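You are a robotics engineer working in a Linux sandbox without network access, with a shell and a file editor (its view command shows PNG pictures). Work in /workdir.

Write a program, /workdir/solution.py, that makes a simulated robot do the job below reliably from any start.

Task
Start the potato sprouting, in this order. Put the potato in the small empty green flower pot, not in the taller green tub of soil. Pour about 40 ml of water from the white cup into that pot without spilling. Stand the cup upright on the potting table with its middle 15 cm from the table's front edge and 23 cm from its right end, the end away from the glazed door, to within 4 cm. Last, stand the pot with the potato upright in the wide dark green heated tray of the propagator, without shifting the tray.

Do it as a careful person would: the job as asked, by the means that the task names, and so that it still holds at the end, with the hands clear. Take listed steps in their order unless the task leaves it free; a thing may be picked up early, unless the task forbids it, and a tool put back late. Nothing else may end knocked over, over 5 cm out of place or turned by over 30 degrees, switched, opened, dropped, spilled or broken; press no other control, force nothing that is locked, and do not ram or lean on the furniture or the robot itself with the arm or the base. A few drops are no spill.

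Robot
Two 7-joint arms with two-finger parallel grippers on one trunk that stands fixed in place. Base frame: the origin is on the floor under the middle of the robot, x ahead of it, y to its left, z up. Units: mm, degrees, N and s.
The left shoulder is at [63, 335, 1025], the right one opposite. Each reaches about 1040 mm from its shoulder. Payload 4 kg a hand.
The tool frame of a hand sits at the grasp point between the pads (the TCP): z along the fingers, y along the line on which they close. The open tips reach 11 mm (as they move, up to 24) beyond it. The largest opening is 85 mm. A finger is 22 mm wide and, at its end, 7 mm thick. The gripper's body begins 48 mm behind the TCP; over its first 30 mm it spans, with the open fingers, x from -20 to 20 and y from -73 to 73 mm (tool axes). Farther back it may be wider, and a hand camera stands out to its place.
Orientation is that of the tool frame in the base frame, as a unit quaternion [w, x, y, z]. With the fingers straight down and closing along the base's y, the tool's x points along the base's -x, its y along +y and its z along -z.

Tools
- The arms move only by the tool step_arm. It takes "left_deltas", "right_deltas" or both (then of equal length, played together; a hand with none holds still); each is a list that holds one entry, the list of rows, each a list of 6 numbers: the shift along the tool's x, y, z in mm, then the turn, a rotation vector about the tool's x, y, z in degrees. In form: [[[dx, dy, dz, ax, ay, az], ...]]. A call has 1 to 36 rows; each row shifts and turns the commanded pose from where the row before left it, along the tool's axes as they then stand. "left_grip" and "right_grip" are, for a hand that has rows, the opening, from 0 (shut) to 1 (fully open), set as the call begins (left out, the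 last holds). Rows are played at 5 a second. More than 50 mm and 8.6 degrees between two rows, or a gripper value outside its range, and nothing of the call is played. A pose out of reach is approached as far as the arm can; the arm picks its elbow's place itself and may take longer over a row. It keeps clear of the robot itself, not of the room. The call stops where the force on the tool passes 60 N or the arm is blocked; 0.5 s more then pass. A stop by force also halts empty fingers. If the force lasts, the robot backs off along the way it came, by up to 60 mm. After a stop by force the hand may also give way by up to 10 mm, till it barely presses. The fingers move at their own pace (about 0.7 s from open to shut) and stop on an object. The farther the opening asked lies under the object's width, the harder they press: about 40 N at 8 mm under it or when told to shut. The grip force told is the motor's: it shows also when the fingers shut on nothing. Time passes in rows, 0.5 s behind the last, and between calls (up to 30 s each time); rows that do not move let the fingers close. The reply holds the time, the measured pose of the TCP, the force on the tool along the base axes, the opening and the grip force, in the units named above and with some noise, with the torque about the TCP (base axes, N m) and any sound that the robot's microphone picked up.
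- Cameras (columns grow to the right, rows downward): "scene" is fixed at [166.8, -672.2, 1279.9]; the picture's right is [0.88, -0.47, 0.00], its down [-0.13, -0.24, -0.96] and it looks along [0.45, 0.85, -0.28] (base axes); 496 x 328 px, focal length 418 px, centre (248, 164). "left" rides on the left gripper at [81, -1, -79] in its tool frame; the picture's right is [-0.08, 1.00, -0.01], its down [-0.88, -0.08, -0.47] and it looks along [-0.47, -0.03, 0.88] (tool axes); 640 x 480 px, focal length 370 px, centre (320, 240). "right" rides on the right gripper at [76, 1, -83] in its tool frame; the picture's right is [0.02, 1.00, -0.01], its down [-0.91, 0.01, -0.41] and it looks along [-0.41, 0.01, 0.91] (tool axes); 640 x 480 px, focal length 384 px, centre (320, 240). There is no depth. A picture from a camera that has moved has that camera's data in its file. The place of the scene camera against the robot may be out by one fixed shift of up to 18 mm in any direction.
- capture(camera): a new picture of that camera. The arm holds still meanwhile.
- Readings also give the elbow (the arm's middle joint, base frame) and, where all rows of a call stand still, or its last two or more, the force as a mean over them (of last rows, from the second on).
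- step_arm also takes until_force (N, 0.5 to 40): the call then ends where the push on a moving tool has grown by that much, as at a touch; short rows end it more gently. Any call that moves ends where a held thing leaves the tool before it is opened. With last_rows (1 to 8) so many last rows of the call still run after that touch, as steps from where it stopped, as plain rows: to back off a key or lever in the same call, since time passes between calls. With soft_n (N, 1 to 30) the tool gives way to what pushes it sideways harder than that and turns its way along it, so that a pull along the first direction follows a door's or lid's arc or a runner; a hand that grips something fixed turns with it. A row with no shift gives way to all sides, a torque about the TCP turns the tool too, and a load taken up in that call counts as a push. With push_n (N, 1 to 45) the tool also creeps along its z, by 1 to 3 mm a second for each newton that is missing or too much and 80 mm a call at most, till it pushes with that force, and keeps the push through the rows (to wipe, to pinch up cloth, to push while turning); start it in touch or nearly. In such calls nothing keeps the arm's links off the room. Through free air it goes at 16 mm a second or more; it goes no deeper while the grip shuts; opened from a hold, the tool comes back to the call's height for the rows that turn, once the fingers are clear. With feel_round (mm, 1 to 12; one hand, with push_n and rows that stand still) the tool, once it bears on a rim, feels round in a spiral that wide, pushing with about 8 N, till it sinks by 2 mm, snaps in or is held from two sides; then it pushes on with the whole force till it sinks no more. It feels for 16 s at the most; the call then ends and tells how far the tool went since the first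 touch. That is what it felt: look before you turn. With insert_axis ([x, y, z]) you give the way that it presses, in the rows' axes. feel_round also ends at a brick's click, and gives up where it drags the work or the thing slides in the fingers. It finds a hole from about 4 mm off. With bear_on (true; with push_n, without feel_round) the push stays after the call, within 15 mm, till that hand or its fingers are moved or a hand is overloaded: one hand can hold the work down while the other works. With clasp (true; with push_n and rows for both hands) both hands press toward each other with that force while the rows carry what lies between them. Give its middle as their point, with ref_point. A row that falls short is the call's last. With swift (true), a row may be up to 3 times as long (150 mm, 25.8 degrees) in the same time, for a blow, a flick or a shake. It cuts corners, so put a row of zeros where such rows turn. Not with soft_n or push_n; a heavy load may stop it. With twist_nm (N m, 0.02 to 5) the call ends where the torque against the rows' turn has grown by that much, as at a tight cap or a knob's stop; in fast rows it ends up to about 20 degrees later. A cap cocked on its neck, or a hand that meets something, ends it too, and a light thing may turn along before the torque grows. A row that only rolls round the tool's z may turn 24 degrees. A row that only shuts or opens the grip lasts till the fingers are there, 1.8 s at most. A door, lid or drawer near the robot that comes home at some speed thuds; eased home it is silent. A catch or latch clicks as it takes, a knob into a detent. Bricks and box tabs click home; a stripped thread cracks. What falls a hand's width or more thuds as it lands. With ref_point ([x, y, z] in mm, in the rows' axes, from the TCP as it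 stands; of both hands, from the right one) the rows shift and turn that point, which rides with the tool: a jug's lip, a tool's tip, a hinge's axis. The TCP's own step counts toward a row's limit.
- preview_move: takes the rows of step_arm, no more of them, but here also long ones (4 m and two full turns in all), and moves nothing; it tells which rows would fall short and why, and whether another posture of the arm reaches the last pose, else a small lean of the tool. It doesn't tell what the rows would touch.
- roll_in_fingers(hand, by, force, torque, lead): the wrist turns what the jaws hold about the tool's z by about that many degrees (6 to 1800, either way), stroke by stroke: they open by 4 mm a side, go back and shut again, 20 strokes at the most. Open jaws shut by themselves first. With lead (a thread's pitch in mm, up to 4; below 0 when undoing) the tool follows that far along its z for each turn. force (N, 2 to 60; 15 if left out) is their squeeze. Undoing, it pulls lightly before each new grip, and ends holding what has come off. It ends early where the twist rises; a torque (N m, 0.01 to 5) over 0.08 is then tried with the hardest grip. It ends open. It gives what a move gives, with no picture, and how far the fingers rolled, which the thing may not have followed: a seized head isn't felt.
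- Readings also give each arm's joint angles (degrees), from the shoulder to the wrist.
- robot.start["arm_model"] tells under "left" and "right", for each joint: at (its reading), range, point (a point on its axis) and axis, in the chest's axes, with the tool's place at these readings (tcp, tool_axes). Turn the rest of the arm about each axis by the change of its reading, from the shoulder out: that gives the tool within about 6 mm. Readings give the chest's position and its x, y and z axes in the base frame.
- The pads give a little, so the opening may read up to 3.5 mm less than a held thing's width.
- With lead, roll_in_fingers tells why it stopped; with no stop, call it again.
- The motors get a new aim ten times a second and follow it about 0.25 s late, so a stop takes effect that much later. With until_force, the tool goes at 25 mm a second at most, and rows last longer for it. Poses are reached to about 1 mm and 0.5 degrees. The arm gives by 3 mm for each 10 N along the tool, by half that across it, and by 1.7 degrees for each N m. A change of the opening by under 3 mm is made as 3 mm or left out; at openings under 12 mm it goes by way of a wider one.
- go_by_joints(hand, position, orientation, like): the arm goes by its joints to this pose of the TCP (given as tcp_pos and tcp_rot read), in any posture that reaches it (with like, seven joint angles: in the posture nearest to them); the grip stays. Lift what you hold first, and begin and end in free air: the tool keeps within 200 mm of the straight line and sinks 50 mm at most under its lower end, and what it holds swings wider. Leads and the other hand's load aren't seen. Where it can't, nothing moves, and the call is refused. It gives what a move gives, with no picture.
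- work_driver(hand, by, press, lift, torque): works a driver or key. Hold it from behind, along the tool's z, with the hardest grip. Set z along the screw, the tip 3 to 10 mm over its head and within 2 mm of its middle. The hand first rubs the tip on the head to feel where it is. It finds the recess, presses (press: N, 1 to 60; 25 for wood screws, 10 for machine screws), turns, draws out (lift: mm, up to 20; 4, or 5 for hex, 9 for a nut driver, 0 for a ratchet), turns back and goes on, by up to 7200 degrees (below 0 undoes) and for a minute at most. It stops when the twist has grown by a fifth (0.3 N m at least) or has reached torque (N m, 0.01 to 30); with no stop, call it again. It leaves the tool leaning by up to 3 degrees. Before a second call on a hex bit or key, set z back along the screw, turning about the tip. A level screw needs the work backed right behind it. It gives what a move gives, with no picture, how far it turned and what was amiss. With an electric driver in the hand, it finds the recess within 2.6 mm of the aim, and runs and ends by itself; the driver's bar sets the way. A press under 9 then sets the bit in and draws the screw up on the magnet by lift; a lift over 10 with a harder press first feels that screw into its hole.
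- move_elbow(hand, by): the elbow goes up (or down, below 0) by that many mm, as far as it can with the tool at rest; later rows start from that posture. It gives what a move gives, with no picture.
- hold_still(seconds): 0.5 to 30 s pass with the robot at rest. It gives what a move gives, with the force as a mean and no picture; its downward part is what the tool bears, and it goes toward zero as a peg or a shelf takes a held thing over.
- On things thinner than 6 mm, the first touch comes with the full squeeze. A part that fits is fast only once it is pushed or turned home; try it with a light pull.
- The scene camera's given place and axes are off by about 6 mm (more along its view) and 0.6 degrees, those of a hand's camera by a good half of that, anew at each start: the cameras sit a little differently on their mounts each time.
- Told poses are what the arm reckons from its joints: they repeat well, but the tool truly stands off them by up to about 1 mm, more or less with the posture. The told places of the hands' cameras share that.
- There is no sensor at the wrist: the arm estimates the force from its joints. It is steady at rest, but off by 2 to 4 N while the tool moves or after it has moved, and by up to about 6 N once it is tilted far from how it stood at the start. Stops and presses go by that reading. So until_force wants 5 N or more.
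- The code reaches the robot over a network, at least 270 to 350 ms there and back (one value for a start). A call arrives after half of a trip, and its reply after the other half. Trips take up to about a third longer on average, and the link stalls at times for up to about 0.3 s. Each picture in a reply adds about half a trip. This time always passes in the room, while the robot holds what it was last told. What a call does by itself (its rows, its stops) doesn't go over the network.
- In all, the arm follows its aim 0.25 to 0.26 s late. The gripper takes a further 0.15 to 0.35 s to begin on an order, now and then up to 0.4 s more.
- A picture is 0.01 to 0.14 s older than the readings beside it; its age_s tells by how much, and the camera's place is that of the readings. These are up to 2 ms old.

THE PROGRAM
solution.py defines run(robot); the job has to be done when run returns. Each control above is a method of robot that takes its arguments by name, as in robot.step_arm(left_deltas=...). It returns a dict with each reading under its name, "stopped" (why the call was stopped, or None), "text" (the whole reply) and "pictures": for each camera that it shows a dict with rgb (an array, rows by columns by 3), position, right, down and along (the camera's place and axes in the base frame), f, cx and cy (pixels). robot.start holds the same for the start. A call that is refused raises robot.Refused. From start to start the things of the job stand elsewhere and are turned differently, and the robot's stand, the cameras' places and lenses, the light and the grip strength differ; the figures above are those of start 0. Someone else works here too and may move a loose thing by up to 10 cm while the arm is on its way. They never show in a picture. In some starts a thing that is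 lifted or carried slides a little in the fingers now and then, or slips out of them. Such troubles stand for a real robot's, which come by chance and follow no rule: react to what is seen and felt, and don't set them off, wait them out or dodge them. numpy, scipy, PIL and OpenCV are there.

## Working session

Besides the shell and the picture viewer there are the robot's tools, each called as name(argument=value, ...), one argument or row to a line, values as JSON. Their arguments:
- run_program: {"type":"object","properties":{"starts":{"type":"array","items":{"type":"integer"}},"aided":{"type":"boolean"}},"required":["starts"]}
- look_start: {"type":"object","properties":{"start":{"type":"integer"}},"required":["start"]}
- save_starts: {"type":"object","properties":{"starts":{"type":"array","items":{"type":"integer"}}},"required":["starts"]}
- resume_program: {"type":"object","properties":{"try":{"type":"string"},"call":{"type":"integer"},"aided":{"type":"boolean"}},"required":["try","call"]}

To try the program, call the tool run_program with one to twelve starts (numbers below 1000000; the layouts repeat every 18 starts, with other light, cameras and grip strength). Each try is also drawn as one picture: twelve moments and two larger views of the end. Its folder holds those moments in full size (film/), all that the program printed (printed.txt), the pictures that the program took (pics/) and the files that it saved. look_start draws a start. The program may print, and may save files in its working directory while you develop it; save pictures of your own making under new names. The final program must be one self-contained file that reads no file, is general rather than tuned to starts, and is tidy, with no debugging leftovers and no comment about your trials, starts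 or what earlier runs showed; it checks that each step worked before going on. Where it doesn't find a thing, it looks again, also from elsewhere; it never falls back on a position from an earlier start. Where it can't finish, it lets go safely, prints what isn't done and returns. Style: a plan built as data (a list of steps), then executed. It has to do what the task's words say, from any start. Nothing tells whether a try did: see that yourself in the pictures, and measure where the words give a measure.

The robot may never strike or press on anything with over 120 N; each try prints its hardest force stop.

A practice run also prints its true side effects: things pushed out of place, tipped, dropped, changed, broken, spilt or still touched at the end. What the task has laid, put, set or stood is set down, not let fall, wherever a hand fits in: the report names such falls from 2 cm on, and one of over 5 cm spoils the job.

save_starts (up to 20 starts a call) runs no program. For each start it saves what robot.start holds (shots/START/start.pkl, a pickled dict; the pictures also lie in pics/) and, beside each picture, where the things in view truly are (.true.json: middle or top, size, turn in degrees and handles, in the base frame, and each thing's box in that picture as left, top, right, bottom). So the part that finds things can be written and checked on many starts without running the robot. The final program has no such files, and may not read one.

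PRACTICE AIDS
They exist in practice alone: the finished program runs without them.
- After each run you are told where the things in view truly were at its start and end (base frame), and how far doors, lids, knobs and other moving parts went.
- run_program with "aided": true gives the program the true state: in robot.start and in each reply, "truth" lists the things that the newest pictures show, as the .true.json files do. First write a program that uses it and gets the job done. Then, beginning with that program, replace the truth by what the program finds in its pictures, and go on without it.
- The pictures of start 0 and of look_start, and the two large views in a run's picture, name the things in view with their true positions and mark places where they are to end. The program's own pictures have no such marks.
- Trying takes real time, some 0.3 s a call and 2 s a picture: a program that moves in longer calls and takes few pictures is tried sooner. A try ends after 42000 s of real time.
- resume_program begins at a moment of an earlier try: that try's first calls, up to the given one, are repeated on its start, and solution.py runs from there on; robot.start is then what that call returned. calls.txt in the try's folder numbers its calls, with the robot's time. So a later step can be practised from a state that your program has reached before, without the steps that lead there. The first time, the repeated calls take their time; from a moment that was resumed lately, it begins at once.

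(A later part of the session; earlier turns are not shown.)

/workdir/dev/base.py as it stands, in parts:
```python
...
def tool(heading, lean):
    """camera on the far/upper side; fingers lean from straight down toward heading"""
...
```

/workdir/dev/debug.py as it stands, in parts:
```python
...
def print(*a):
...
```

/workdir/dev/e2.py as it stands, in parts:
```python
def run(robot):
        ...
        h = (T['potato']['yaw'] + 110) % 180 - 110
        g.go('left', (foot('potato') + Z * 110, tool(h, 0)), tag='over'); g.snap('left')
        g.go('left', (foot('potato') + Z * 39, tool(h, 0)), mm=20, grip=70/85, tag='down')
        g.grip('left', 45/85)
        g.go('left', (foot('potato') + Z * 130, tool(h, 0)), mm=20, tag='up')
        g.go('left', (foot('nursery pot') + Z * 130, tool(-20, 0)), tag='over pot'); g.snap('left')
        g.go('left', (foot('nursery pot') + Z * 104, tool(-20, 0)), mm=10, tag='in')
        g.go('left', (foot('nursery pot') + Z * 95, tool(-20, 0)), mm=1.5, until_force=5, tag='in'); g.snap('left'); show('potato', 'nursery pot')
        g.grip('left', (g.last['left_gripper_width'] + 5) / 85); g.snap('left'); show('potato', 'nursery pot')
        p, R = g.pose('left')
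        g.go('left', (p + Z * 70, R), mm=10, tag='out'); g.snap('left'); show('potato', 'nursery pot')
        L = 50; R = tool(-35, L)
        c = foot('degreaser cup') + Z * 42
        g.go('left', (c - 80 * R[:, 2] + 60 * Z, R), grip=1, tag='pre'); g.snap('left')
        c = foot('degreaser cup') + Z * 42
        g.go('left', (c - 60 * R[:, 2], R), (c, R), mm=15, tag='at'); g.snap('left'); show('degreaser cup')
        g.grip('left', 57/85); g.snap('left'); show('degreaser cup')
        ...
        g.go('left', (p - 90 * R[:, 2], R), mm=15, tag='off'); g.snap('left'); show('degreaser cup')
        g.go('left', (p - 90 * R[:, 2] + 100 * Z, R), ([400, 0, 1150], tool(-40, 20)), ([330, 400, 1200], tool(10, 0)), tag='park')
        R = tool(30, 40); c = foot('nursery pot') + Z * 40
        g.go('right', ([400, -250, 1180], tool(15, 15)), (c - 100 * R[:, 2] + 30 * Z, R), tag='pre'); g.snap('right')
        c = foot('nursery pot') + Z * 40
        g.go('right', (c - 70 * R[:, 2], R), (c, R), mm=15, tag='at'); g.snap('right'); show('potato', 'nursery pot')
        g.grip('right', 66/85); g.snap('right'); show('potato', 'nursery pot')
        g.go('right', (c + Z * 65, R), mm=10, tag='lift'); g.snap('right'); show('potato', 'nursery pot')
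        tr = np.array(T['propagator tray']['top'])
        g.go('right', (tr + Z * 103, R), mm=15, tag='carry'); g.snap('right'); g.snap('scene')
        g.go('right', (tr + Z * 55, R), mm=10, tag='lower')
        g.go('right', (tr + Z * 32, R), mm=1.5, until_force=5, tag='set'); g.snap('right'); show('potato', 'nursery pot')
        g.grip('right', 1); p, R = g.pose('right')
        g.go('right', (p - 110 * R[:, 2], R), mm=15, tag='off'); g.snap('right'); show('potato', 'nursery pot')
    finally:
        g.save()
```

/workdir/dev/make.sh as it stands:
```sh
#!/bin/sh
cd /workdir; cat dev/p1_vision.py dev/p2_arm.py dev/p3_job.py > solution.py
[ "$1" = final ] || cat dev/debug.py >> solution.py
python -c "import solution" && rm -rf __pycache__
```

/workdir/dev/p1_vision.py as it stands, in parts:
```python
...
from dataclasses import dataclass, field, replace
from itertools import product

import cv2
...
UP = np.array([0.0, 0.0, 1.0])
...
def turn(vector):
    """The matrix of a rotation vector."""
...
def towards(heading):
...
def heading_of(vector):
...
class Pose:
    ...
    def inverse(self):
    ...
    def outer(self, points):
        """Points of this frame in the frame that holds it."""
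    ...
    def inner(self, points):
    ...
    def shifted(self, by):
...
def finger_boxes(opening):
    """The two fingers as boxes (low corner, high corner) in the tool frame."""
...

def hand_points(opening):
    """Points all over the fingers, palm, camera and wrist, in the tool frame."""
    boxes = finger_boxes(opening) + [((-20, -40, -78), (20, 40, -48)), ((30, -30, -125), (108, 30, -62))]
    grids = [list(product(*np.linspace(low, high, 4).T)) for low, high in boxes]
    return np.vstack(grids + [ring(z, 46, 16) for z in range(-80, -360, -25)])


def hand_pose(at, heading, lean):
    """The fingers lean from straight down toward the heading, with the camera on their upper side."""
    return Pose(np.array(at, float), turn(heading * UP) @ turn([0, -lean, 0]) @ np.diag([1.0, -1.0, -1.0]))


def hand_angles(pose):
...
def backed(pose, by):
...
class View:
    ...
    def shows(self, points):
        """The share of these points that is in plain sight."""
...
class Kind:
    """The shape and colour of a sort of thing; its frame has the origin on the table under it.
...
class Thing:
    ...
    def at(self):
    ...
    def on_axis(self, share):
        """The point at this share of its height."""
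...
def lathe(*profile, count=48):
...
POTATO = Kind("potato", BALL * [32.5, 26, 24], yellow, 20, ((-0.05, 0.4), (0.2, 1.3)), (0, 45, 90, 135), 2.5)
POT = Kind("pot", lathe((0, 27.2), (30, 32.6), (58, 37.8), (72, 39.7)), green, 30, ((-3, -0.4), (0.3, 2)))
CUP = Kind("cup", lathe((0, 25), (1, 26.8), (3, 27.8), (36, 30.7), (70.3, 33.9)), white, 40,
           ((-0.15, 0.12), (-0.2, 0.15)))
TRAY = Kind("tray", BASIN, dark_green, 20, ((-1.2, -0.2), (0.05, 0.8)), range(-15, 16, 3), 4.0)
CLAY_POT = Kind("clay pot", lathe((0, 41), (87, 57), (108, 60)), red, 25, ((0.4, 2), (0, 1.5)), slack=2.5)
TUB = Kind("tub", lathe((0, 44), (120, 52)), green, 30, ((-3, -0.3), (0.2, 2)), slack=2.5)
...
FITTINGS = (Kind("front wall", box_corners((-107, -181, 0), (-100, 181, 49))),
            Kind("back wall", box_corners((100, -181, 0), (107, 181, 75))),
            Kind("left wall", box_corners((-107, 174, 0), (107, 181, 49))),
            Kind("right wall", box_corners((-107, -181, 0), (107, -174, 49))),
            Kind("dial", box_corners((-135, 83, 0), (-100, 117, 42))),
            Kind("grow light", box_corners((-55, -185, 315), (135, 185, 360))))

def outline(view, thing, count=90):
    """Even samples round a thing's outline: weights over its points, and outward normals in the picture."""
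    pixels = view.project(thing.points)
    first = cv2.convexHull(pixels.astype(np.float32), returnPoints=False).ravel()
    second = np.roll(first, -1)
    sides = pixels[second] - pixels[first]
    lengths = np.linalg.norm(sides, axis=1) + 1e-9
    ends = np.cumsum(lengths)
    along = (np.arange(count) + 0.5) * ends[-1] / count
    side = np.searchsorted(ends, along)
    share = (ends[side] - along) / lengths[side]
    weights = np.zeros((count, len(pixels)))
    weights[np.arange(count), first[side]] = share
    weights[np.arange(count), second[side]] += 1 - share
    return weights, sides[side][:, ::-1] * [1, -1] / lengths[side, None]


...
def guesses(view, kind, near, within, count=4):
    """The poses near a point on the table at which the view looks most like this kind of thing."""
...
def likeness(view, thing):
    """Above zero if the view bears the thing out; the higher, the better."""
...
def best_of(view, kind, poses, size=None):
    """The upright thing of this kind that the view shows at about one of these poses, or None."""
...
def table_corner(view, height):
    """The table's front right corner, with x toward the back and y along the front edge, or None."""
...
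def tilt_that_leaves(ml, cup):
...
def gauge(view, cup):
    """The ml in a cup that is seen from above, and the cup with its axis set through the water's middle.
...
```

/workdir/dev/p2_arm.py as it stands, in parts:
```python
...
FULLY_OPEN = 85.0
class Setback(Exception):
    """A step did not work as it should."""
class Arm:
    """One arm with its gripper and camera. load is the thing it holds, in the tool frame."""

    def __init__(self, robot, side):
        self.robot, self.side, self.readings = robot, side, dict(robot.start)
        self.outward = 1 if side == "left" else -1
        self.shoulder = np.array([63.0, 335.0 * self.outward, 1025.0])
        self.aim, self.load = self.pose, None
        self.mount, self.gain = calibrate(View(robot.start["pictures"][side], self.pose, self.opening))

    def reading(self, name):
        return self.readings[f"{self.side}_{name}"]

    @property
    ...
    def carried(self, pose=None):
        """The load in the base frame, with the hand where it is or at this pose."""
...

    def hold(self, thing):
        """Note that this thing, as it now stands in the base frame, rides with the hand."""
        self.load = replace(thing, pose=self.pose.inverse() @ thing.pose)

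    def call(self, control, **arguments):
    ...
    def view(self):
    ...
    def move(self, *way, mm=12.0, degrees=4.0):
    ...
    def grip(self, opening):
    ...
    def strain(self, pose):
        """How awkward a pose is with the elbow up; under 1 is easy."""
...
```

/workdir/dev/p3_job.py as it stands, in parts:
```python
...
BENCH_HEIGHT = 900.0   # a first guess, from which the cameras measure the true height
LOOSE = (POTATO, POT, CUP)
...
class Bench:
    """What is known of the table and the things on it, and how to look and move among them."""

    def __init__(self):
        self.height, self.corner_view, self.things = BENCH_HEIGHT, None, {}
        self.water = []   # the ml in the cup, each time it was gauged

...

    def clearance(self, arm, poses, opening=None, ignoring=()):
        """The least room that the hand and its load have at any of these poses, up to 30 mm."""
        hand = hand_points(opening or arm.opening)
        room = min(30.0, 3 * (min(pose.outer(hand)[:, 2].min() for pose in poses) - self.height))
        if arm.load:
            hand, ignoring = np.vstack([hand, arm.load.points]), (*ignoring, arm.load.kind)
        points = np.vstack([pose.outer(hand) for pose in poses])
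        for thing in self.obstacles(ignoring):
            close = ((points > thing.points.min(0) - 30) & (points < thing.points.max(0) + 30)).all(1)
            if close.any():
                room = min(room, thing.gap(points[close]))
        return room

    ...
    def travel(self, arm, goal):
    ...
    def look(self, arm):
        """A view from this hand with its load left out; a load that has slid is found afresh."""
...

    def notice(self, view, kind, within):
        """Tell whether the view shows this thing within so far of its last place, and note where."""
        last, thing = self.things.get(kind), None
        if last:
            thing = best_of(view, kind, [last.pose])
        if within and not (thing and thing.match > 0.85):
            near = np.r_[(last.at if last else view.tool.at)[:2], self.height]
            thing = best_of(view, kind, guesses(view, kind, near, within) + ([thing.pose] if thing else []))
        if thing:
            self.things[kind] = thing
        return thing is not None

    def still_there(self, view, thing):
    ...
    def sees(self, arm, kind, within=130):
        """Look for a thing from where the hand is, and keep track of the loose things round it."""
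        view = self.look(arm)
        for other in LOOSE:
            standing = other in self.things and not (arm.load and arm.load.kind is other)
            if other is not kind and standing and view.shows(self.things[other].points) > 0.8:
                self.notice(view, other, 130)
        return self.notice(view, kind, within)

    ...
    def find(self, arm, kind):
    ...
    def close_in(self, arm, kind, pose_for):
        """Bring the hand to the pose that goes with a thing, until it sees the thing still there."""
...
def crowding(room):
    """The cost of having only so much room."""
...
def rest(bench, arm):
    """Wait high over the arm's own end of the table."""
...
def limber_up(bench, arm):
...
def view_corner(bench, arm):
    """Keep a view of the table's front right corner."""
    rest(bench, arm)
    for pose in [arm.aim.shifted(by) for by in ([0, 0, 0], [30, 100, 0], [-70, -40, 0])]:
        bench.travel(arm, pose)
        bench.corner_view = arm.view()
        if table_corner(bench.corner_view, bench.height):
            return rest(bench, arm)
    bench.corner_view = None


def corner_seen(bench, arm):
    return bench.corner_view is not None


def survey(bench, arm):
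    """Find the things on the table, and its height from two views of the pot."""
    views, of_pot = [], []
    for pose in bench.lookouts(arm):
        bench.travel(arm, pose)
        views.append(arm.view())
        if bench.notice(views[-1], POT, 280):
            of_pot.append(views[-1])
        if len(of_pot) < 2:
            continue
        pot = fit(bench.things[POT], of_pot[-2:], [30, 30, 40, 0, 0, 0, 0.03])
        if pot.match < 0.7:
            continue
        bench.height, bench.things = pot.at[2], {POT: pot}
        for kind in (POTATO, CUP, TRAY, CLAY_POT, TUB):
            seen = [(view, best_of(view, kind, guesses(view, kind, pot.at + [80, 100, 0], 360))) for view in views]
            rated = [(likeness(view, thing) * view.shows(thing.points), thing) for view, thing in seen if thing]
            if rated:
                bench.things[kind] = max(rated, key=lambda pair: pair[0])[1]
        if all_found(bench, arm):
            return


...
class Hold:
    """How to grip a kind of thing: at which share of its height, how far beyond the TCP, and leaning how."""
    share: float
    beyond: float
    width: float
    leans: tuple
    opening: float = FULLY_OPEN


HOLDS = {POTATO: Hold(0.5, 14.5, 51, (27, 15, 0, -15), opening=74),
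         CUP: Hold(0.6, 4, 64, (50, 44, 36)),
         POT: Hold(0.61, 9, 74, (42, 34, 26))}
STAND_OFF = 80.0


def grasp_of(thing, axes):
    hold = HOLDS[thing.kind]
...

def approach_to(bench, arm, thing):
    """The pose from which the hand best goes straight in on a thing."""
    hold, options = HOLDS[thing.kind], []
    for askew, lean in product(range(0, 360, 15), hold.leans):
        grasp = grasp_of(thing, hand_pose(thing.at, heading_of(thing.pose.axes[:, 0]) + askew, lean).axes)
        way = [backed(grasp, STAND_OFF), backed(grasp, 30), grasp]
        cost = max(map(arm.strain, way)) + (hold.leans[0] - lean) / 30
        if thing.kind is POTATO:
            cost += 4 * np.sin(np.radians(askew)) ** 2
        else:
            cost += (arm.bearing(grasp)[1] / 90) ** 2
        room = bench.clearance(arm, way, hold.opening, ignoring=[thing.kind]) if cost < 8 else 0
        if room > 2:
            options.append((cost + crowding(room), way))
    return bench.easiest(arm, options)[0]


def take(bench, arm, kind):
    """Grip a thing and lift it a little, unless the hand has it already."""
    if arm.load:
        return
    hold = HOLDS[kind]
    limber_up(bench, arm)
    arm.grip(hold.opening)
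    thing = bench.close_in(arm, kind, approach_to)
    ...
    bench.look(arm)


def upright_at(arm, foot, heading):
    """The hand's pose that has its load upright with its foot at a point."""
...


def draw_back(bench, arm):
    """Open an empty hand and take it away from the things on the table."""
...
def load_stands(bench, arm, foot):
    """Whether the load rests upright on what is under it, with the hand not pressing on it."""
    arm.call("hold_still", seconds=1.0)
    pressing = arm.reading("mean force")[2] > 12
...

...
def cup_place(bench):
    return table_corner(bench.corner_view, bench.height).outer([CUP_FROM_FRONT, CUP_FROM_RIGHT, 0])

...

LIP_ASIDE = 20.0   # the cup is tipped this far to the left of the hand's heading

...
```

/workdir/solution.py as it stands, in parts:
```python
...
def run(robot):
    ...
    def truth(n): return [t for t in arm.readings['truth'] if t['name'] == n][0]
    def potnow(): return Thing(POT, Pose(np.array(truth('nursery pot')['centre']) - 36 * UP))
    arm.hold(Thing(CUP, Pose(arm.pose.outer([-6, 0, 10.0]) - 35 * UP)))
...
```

```bash
cd /workdir && cp -r dev /tmp/dev_backup_1 && python - <<'E'
def sub(f,pairs):
    s=open(f).read()
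    for a,b in pairs:
        assert s.count(a)==1,(f,a,s.count(a))
        s=s.replace(a,b)
    open(f,'w').write(s)
def between(f,a,b):
    s=open(f).read(); i=s.index(a); return s[i:s.index(b,i)] if b else s[i:]
f='dev/p1_vision.py'
sub(f,[("from itertools import product\n","from functools import lru_cache\nfrom itertools import product\n"),
(between(f,"def hand_points","def hand_pose"),""),
("""

def outline(view""",'''

@lru_cache
def hand_parts(opening):
    """The fingers, palm, camera and wrist as bodies with points all over them, in the tool frame."""
    boxes = finger_boxes(opening) + [((-20, -40, -78), (20, 40, -48)), ((30, -30, -125), (108, 30, -62))]
    shapes = [np.array(list(product(*np.linspace(low, high, 4).T))) for low, high in boxes]
    shapes.append(lathe(*[(z, 46) for z in range(-80, -360, -25)], count=16))
    return [Kind("hand", points) for points in shapes]


def hand_points(opening):
    return np.vstack([part.points for part in hand_parts(round(opening))])


def outline(view''')])
f='dev/p2_arm.py'
sub(f,[('''    """One arm with its gripper and camera. load is the thing it holds, in the tool frame."""

    def __init__(self, robot, side):
        self.robot, self.side, self.readings = robot, side, dict(robot.start)
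''','''    """One arm with its gripper and camera. load is the thing it carries, in the tool frame."""

    def __init__(self, robot, side, readings):
        self.robot, self.side, self.readings = robot, side, readings
'''),
("self.aim, self.load = self.pose, None\n","self.aim, self.load, self.other = self.pose, None, None\n"),
('''    def hold(self, thing):''','''    def bodies(self):
        """The hand and its load as things in the base frame."""
        hand = [Thing(part, self.pose) for part in hand_parts(round(self.opening))]
        return hand + [self.carried()] if self.load else hand

    def hold(self, thing):''')])
f='dev/p3_job.py'
sub(f,[(between(f,"    def __init__(self):","    def clearance"),'''    def __init__(self, arms):
        self.arms, self.height, self.corner_view, self.corner, self.things = arms, BENCH_HEIGHT, None, None, {}
        self.water = []   # the ml in the cup, each time it was gauged

    def standing(self):
        """The kinds of the known things that are in neither hand."""
        return [kind for kind in self.things if not any(arm.load and arm.load.kind is kind for arm in self.arms)]

    def obstacles(self, ignoring):
        fittings = [Thing(kind, self.things[TRAY].pose) for kind in FITTINGS if TRAY in self.things]
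        hands = [body for arm in self.arms if arm not in ignoring for body in arm.bodies()]
        return [self.things[kind] for kind in self.standing() if kind not in (*ignoring, TRAY)] + fittings + hands

'''),
("""            hand, ignoring = np.vstack([hand, arm.load.points]), (*ignoring, arm.load.kind)
""","""            hand = np.vstack([hand, arm.load.points])
"""),
("for thing in self.obstacles(ignoring):","for thing in self.obstacles([arm, *ignoring]):"),
('''    def notice(self''','''    def candidates(self, view, kind, near, within):
        poses = guesses(view, kind, np.r_[near[:2], self.height], within)
        return [pose for pose in poses if self.corner.inner(pose.at)[:2].min() > 0]

    def notice(self'''),
("""            near = np.r_[(last.at if last else view.tool.at)[:2], self.height]
            thing = best_of(view, kind, guesses(view, kind, near, within) + ([thing.pose] if thing else []))
""","""            poses = self.candidates(view, kind, (last or view.tool).at, within)
            thing = best_of(view, kind, poses + [thing.pose] if thing else poses)
"""),
("""        for other in LOOSE:
            standing = other in self.things and not (arm.load and arm.load.kind is other)
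            if other is not kind and standing and view""","""        for other in self.standing():
            if other is not kind and other in LOOSE and view"""),
("""        if table_corner(bench.corner_view, bench.height):
            return rest(bench, arm)
    bench.corner_view = None
""","""        bench.corner = table_corner(bench.corner_view, bench.height)
        if bench.corner:
            return
"""),
("return bench.corner_view is not None","return bench.corner is not None"),
("""        bench.height, bench.things = pot.at[2], {POT: pot}
""","""        bench.height, bench.things = pot.at[2], {POT: pot}
        bench.corner = table_corner(bench.corner_view, bench.height) or bench.corner
"""),
("""            seen = [(view, best_of(view, kind, guesses(view, kind, pot.at + [80, 100, 0], 360))) for view in views]
            rated = [(likeness(view, thing) * view.shows(thing.points), thing) for view, thing in seen if thing]
""","""            seen = [best_of(view, kind, bench.candidates(view, kind, pot.at + [80, 100, 0], 360)) for view in views]
            rated = [(likeness(view, it) * view.shows(it.points), it) for view, it in zip(views, seen) if it]
"""),
(between(f,"HOLDS = {","def approach_to"),'''HOLDS = {POTATO: Hold(0.5, 14.5, 51, (27, 15, 0, -15), opening=74),
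         CUP: Hold(0.48, 10, 63, (50, 44)),
         POT: Hold(0.61, 9, 74, (42, 34, 26))}
STAND_OFF = 80.0


'''),
('''    opening: float = FULLY_OPEN
''','''    opening: float = FULLY_OPEN

    def pose(self, thing, heading, lean):
        return backed(hand_pose(thing.on_axis(self.share), heading, lean), self.beyond)
'''),
("grasp = grasp_of(thing, hand_pose(thing.at, heading_of(thing.pose.axes[:, 0]) + askew, lean).axes)","grasp = hold.pose(thing, heading_of(thing.pose.axes[:, 0]) + askew, lean)"),
(between(f,"def take(","def upright_at"),'''def seize(bench, arm, kind, hold, approach):
    """Go in on a thing with an eye on it, and shut the fingers on it."""
    limber_up(bench, arm)
    arm.grip(hold.opening)
    thing = bench.close_in(arm, kind, approach)
    for short in (40, 0):
        grasp = hold.pose(thing, *hand_angles(arm.aim))
        arm.move(backed(grasp, short + 25), backed(grasp, short))
        if not bench.still_there(arm.view(), thing):
            raise Setback(f"the {kind.name} is not in front of the fingers")
        thing = bench.things[kind]
    arm.grip(hold.width * thing.size - 7)
    if not arm.squeezing:
        raise Setback(f"the fingers did not get hold of the {kind.name}")
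    bench.notice(arm.view(), kind, 0)


def take(bench, arm, kind):
    """Grip a thing and lift it a little, unless the hand has it already."""
    if not arm.load:
        seize(bench, arm, kind, HOLDS[kind], approach_to)
        arm.hold(bench.things[kind])
        arm.move(arm.aim.shifted(20 * UP), mm=6)
        bench.look(arm)


def has_hold(bench, arm):
    return arm.squeezing


'''),
('''    """Whether the load rests upright on what is under it, with the hand not pressing on it."""
    arm.call("hold_still", seconds=1.0)''','''    """Once the water in it is calm: whether the load rests upright, with the hand not pressing on it."""
    arm.call("hold_still", seconds=2.5)'''),
("return table_corner(bench.corner_view, bench.height).outer(","return bench.corner.outer("),
(between(f,"LIP_ASIDE = ",None),'''# The pot is light and skitters when water runs into it, so one hand steadies it from the side, lying
# nearly level. The headings of the two hands are set against the direction in which the cup is tipped.
STEADYING = Hold(0.63, 9, 74, (80,))
STEADYING_HEADING, POURING_HEADING = 102.0, -48.0
LIP_SHORT = 17.0   # of the pot's middle, so that the water does not splash off the potato's top
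MENISCUS = 3.0     # the further tilt that it takes to make water run over the lip


def pouring_pose(arm, pot, direction, tilt):
    """The hand's pose that has the cup tipped in a direction, with its lip low over the pot's mouth."""
    cup, ahead = arm.load, towards(direction)
    upright = upright_at(arm, -cup.radius * ahead - cup.height * UP, direction + POURING_HEADING)
    rise = min(6 + pot.radius / np.tan(np.radians(tilt + 4)), cup.height + 25)
    return Pose(pot.on_axis(1) - LIP_SHORT * ahead + rise * UP, turn(tilt * np.cross(UP, ahead))) @ upright


def pouring_way(arm, pot, direction):
    way = [pouring_pose(arm, pot, direction, tilt) for tilt in (0, 30, 55, 80)]
    return [way[0].shifted(-70 * towards(direction + POURING_HEADING)), *way]


def steadying_way(pot, direction):
    grasp = STEADYING.pose(pot, direction + STEADYING_HEADING, STEADYING.leans[0])
    return [backed(grasp, STAND_OFF), grasp]


def pouring_direction(bench, pourer, pot):
    """The direction of tipping that suits both arms best."""
    def cost(direction):
        ways = {pourer: pouring_way(pourer, pot, direction), pourer.other: steadying_way(pot, direction)}
        return sum(max(map(arm.strain, way)) + crowding(bench.clearance(arm, way, ignoring=[POT, arm.other]))
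                   for arm, way in ways.items())

    return min(range(-60, 21, 4), key=cost)


def beside_pot(bench, arm, pot):
    return pouring_way(arm, pot, pouring_direction(bench, arm, pot))[0]


def level_with_pot(bench, arm, pot):
    return steadying_way(pot, pouring_direction(bench, arm.other, pot))[0]


def bring_cup(bench, arm):
    bench.close_in(arm, POT, beside_pot)


def steady(bench, arm):
    seize(bench, arm, POT, STEADYING, level_with_pot)


def pot_stands_free(bench, arm):
    return not arm.squeezing and bench.find(arm, POT) is not None


def pour(bench, arm):
    """Tip the cup until it can keep no more than should stay in it; gauge it before and after."""
    pot, direction = bench.things[POT], hand_angles(arm.other.aim)[0] - STEADYING_HEADING

    def tip(first, last, rows):
        if not arm.other.squeezing and last > first:
            raise Setback("the pot is no longer held")
        shares = (1 - np.cos(np.linspace(0, np.pi, rows + 1))) / 2
        arm.move(*[pouring_pose(arm, pot, direction, first + share * (last - first)) for share in shares],
                 mm=20, degrees=8)

    def read_gauge():
        bench.travel(arm, pouring_way(arm, pot, direction)[0])
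        bench.look(arm)
        ml, cup = gauge(arm.view(), arm.carried())
        arm.hold(cup)
        return ml

    ml = read_gauge()
    if not ml:
        raise Setback("no water is to be seen in the cup")
    bench.water.append(ml)
    if not watered(bench, arm):
        brink = tilt_that_leaves(ml, arm.load) - 5
        steepest = tilt_that_leaves(bench.water[0] - WATER_ML, arm.load) + MENISCUS
        arm.move(pouring_pose(arm, pot, direction, 0), mm=8)
        tip(0, brink, 24)
        tip(brink, steepest, int(steepest - brink))
        arm.call("hold_still", seconds=1.0)
        tip(steepest, 0, 20)
        bench.water.append(read_gauge())


def watered(bench, arm):
    return bool(bench.water) and bench.water[0] - bench.water[-1] > WATER_ML - 5


# ---------------------------------------------------------------- the plan

@dataclass
class Step:
    """Actions, and the check that they worked; each is a function of bench and arm, with further arguments."""
    title: str
    hand: str
    actions: list
    check: tuple
    then_rest: bool = False


WATER_ML, CUP_FROM_FRONT, CUP_FROM_RIGHT = 40.0, 150.0, 230.0
ATTEMPTS = 5

PLAN = [
    Step("find the table's front right corner", "right", [(view_corner,)], (corner_seen,), then_rest=True),
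    Step("find the things on the table", "left", [(survey,)], (all_found,)),
    Step("put the potato in the pot", "left", [(take, POTATO), (put_in_pot,)], (potted,)),
    Step("bring the cup to the pot", "left", [(take, CUP), (bring_cup,)], (has_hold,)),
    Step("steady the pot", "right", [(steady,)], (has_hold,)),
    Step("pour the water into the pot", "left", [(take, CUP), (pour,)], (watered,)),
    Step("let go of the pot", "right", [(draw_back,)], (pot_stands_free,), then_rest=True),
    Step("stand the cup at its place", "left", [(take, CUP), (stand, cup_place)], (stands_at, CUP, cup_place, 12),
         then_rest=True),
    Step("stand the pot in the tray", "right", [(take, POT), (stand, tray_floor)], (potted_in_tray,), then_rest=True),
]


def attempt(bench, arm, *actions):
    """Do some actions and give the last one's result; after a setback, free the hand and give None."""
    try:
        return [action(bench, arm, *arguments) for action, *arguments in actions][-1]
    except Setback as setback:
        print(f"Setback: {setback}.")
        with suppress(Setback):
            draw_back(bench, arm)
        return None


def carry_out(step, bench, arm):
    for _ in range(ATTEMPTS):
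        attempt(bench, arm, *step.actions)
        if attempt(bench, arm, step.check):
            if step.then_rest:
                attempt(bench, arm, (rest,))
            return True
    return False


def give_up(bench):
    """Take the hands out of the way, after putting back whatever they still carry."""
    for arm in sorted(bench.arms, key=lambda arm: arm.load is not None):
        if arm.load:
            attempt(bench, arm, (set_down, bench.things[arm.load.kind].at))
        if not arm.load:
            attempt(bench, arm, (draw_back,), (rest,))


def run(robot):
    readings = dict(robot.start)
    left, right = Arm(robot, "left", readings), Arm(robot, "right", readings)
    left.other, right.other = right, left
    bench = Bench([left, right])
    for number, step in enumerate(PLAN):
        if not carry_out(step, bench, left if step.hand == "left" else right):
            give_up(bench)
            print("Not done:", "; ".join(later.title for later in PLAN[number:]))
            return
        print("Done:", step.title)
''')])
E
dev/make.sh final && cat > /tmp/a.py <<'E'
import sys,time; sys.path.insert(0,'/workdir'); sys.dont_write_bytecode=True
from solution import *
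import pickle,json,glob
c=Thing(CUP,Pose(np.zeros(3)),0.997); print([(m,round(tilt_that_leaves(m,c),1)) for m in (10,14,18.5,27,35,59,77)])
for s in range(18):
    T={}
    for f in glob.glob(f'/workdir/shots/{s}/pics/*.true.json'):
        j=json.load(open(f))
        for t in (j if isinstance(j,list) else j.get('things',[])): T[t['name']]=t
    if s==0:
        class R: start=pickle.load(open('/workdir/shots/0/start.pkl','rb'))
        rd=dict(R.start); l,r=Arm(R,'left',rd),Arm(R,'right',rd); l.other,r.other=r,l; rd['left_gripper_width']=63
        l.aim=HOLDS[CUP].pose(c,0,50); l.load=replace(c,pose=l.aim.inverse())
    b=Bench([l,r]); P=lambda n:np.r_[(T[n].get('centre') or T[n].get('top'))[:2],900.]
    b.things={POT:Thing(POT,Pose(P('nursery pot'))),TRAY:Thing(TRAY,Pose(P('propagator tray'))),CLAY_POT:Thing(CLAY_POT,Pose(P('clay pot')))}
    for shift in ([0,0,0],[90,0,0]):
        pot=Thing(POT,Pose(P('nursery pot')+shift)); t=time.time(); d=pouring_direction(b,l,pot)
        w,v=pouring_way(l,pot,d),steadying_way(pot,d)
        print(s,d,'L',np.round([l.strain(p) for p in w],1),round(b.clearance(l,w,ignoring=[POT,r])),'R',np.round([r.strain(p) for p in v],1),round(b.clearance(r,v,ignoring=[POT,l])),end=' | ')
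    print(round(time.time()-t,2))
E
python /tmp/a.py
```

```text
[(10, 74.3), (14, 71.9), (18.5, 69.5), (27, 65.5), (35, 62.1), (59, 53.6), (77, 47.9)]
0 0 L [2.5 0.6 0.  0.1 0.8] 20 R [0.8 0.5] 30 | 0 16 L [0.6 0.1 0.  0.  0.5] 11 R [4.7 2.4] -3 | 0.05
1 0 L [5.1 2.1 0.  0.1 0.7] 25 R [0.6 0.4] 30 | 1 16 L [2.  0.4 0.  0.  0.4] 17 R [2.5 1.4] -3 | 0.05
2 0 L [3.9 1.4 0.  0.1 0.7] 15 R [0.6 0.4] 25 | 2 16 L [1.3 0.2 0.  0.  0.5] 13 R [3.2 1.8] -3 | 0.05
3 0 L [1.6 0.4 0.  0.1 1.1] 23 R [0.7 0.5] 23 | 3 12 L [0.4 0.  0.  0.1 1.3] 13 R [4.3 2.4] -3 | 0.05
4 -8 L [1.2 0.3 0.  0.2 1.5] 20 R [0.6 0.4] 30 | 4 12 L [0.4 0.  0.  0.1 0.9] 26 R [3.4 1.8] -3 | 0.05
5 4 L [3.6 1.1 0.  0.1 0.7] 15 R [0.8 0.5] 9 | 5 20 L [0.9 0.1 0.  0.  0.4] 8 R [7.4 3.6] -3 | 0.05
6 0 L [2.5 0.6 0.  0.1 0.7] 24 R [0.8 0.5] 22 | 6 12 L [0.6 0.1 0.  0.1 0.8] 13 R [2.8 1.6] -3 | 0.05
7 0 L [5.7 2.3 0.  0.1 0.6] 24 R [0.6 0.4] 21 | 7 16 L [2.1 0.4 0.  0.  0.4] 19 R [2.3 1.3] -3 | 0.05
8 0 L [8.  4.2 0.1 0.1 0.5] 24 R [0.5 0.3] 30 | 8 16 L [4.1 1.2 0.  0.  0.4] 18 R [1.6 1. ] -3 | 0.05
9 -4 L [1.5 0.3 0.  0.1 1.2] 21 R [0.7 0.4] 20 | 9 8 L [0.3 0.  0.  0.1 1.4] 17 R [2.3 1.3] -2 | 0.05
10 0 L [3.8 1.4 0.  0.1 0.8] 14 R [0.6 0.4] 26 | 10 20 L [1.4 0.2 0.  0.  0.4] 16 R [5.4 2.8] -3 | 0.05
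11 0 L [3.7 1.2 0.  0.1 0.7] 20 R [0.7 0.4] 14 | 11 16 L [1.1 0.2 0.  0.  0.5] 15 R [3.4 1.8] -3 | 0.05
12 -4 L [4.4 1.6 0.  0.1 0.7] 20 R [0.6 0.4] 30 | 12 12 L [1.7 0.3 0.  0.  0.5] 21 R [1.8 1.1] -3 | 0.05
13 0 L [1.9 0.5 0.  0.1 1.1] 23 R [0.7 0.4] 26 | 13 12 L [0.5 0.  0.  0.1 1.2] 13 R [3.8 2.1] -3 | 0.05
14 0 L [2.3 0.7 0.  0.1 1. ] 13 R [0.6 0.4] 25 | 14 20 L [0.7 0.1 0.  0.  0.5] 17 R [8.9 4.6] -3 | 0.05
15 -4 L [3.9 1.7 0.  0.1 0.9] 17 R [0.5 0.3] 30 | 15 12 L [1.9 0.4 0.  0.1 0.6] 17 R [1.7 1. ] -3 | 0.05
16 0 L [2.8 0.7 0.  0.1 0.6] 19 R [0.8 0.5] 18 | 16 16 L [0.6 0.1 0.  0.  0.4] 13 R [3.9 2.1] -3 | 0.05
17 4 L [3.4 0.9 0.  0.1 0.6] 21 R [0.9 0.6] 11 | 17 20 L [0.7 0.1 0.  0.  0.4] 11 R [7.  3.4] -3 | 0.05
```

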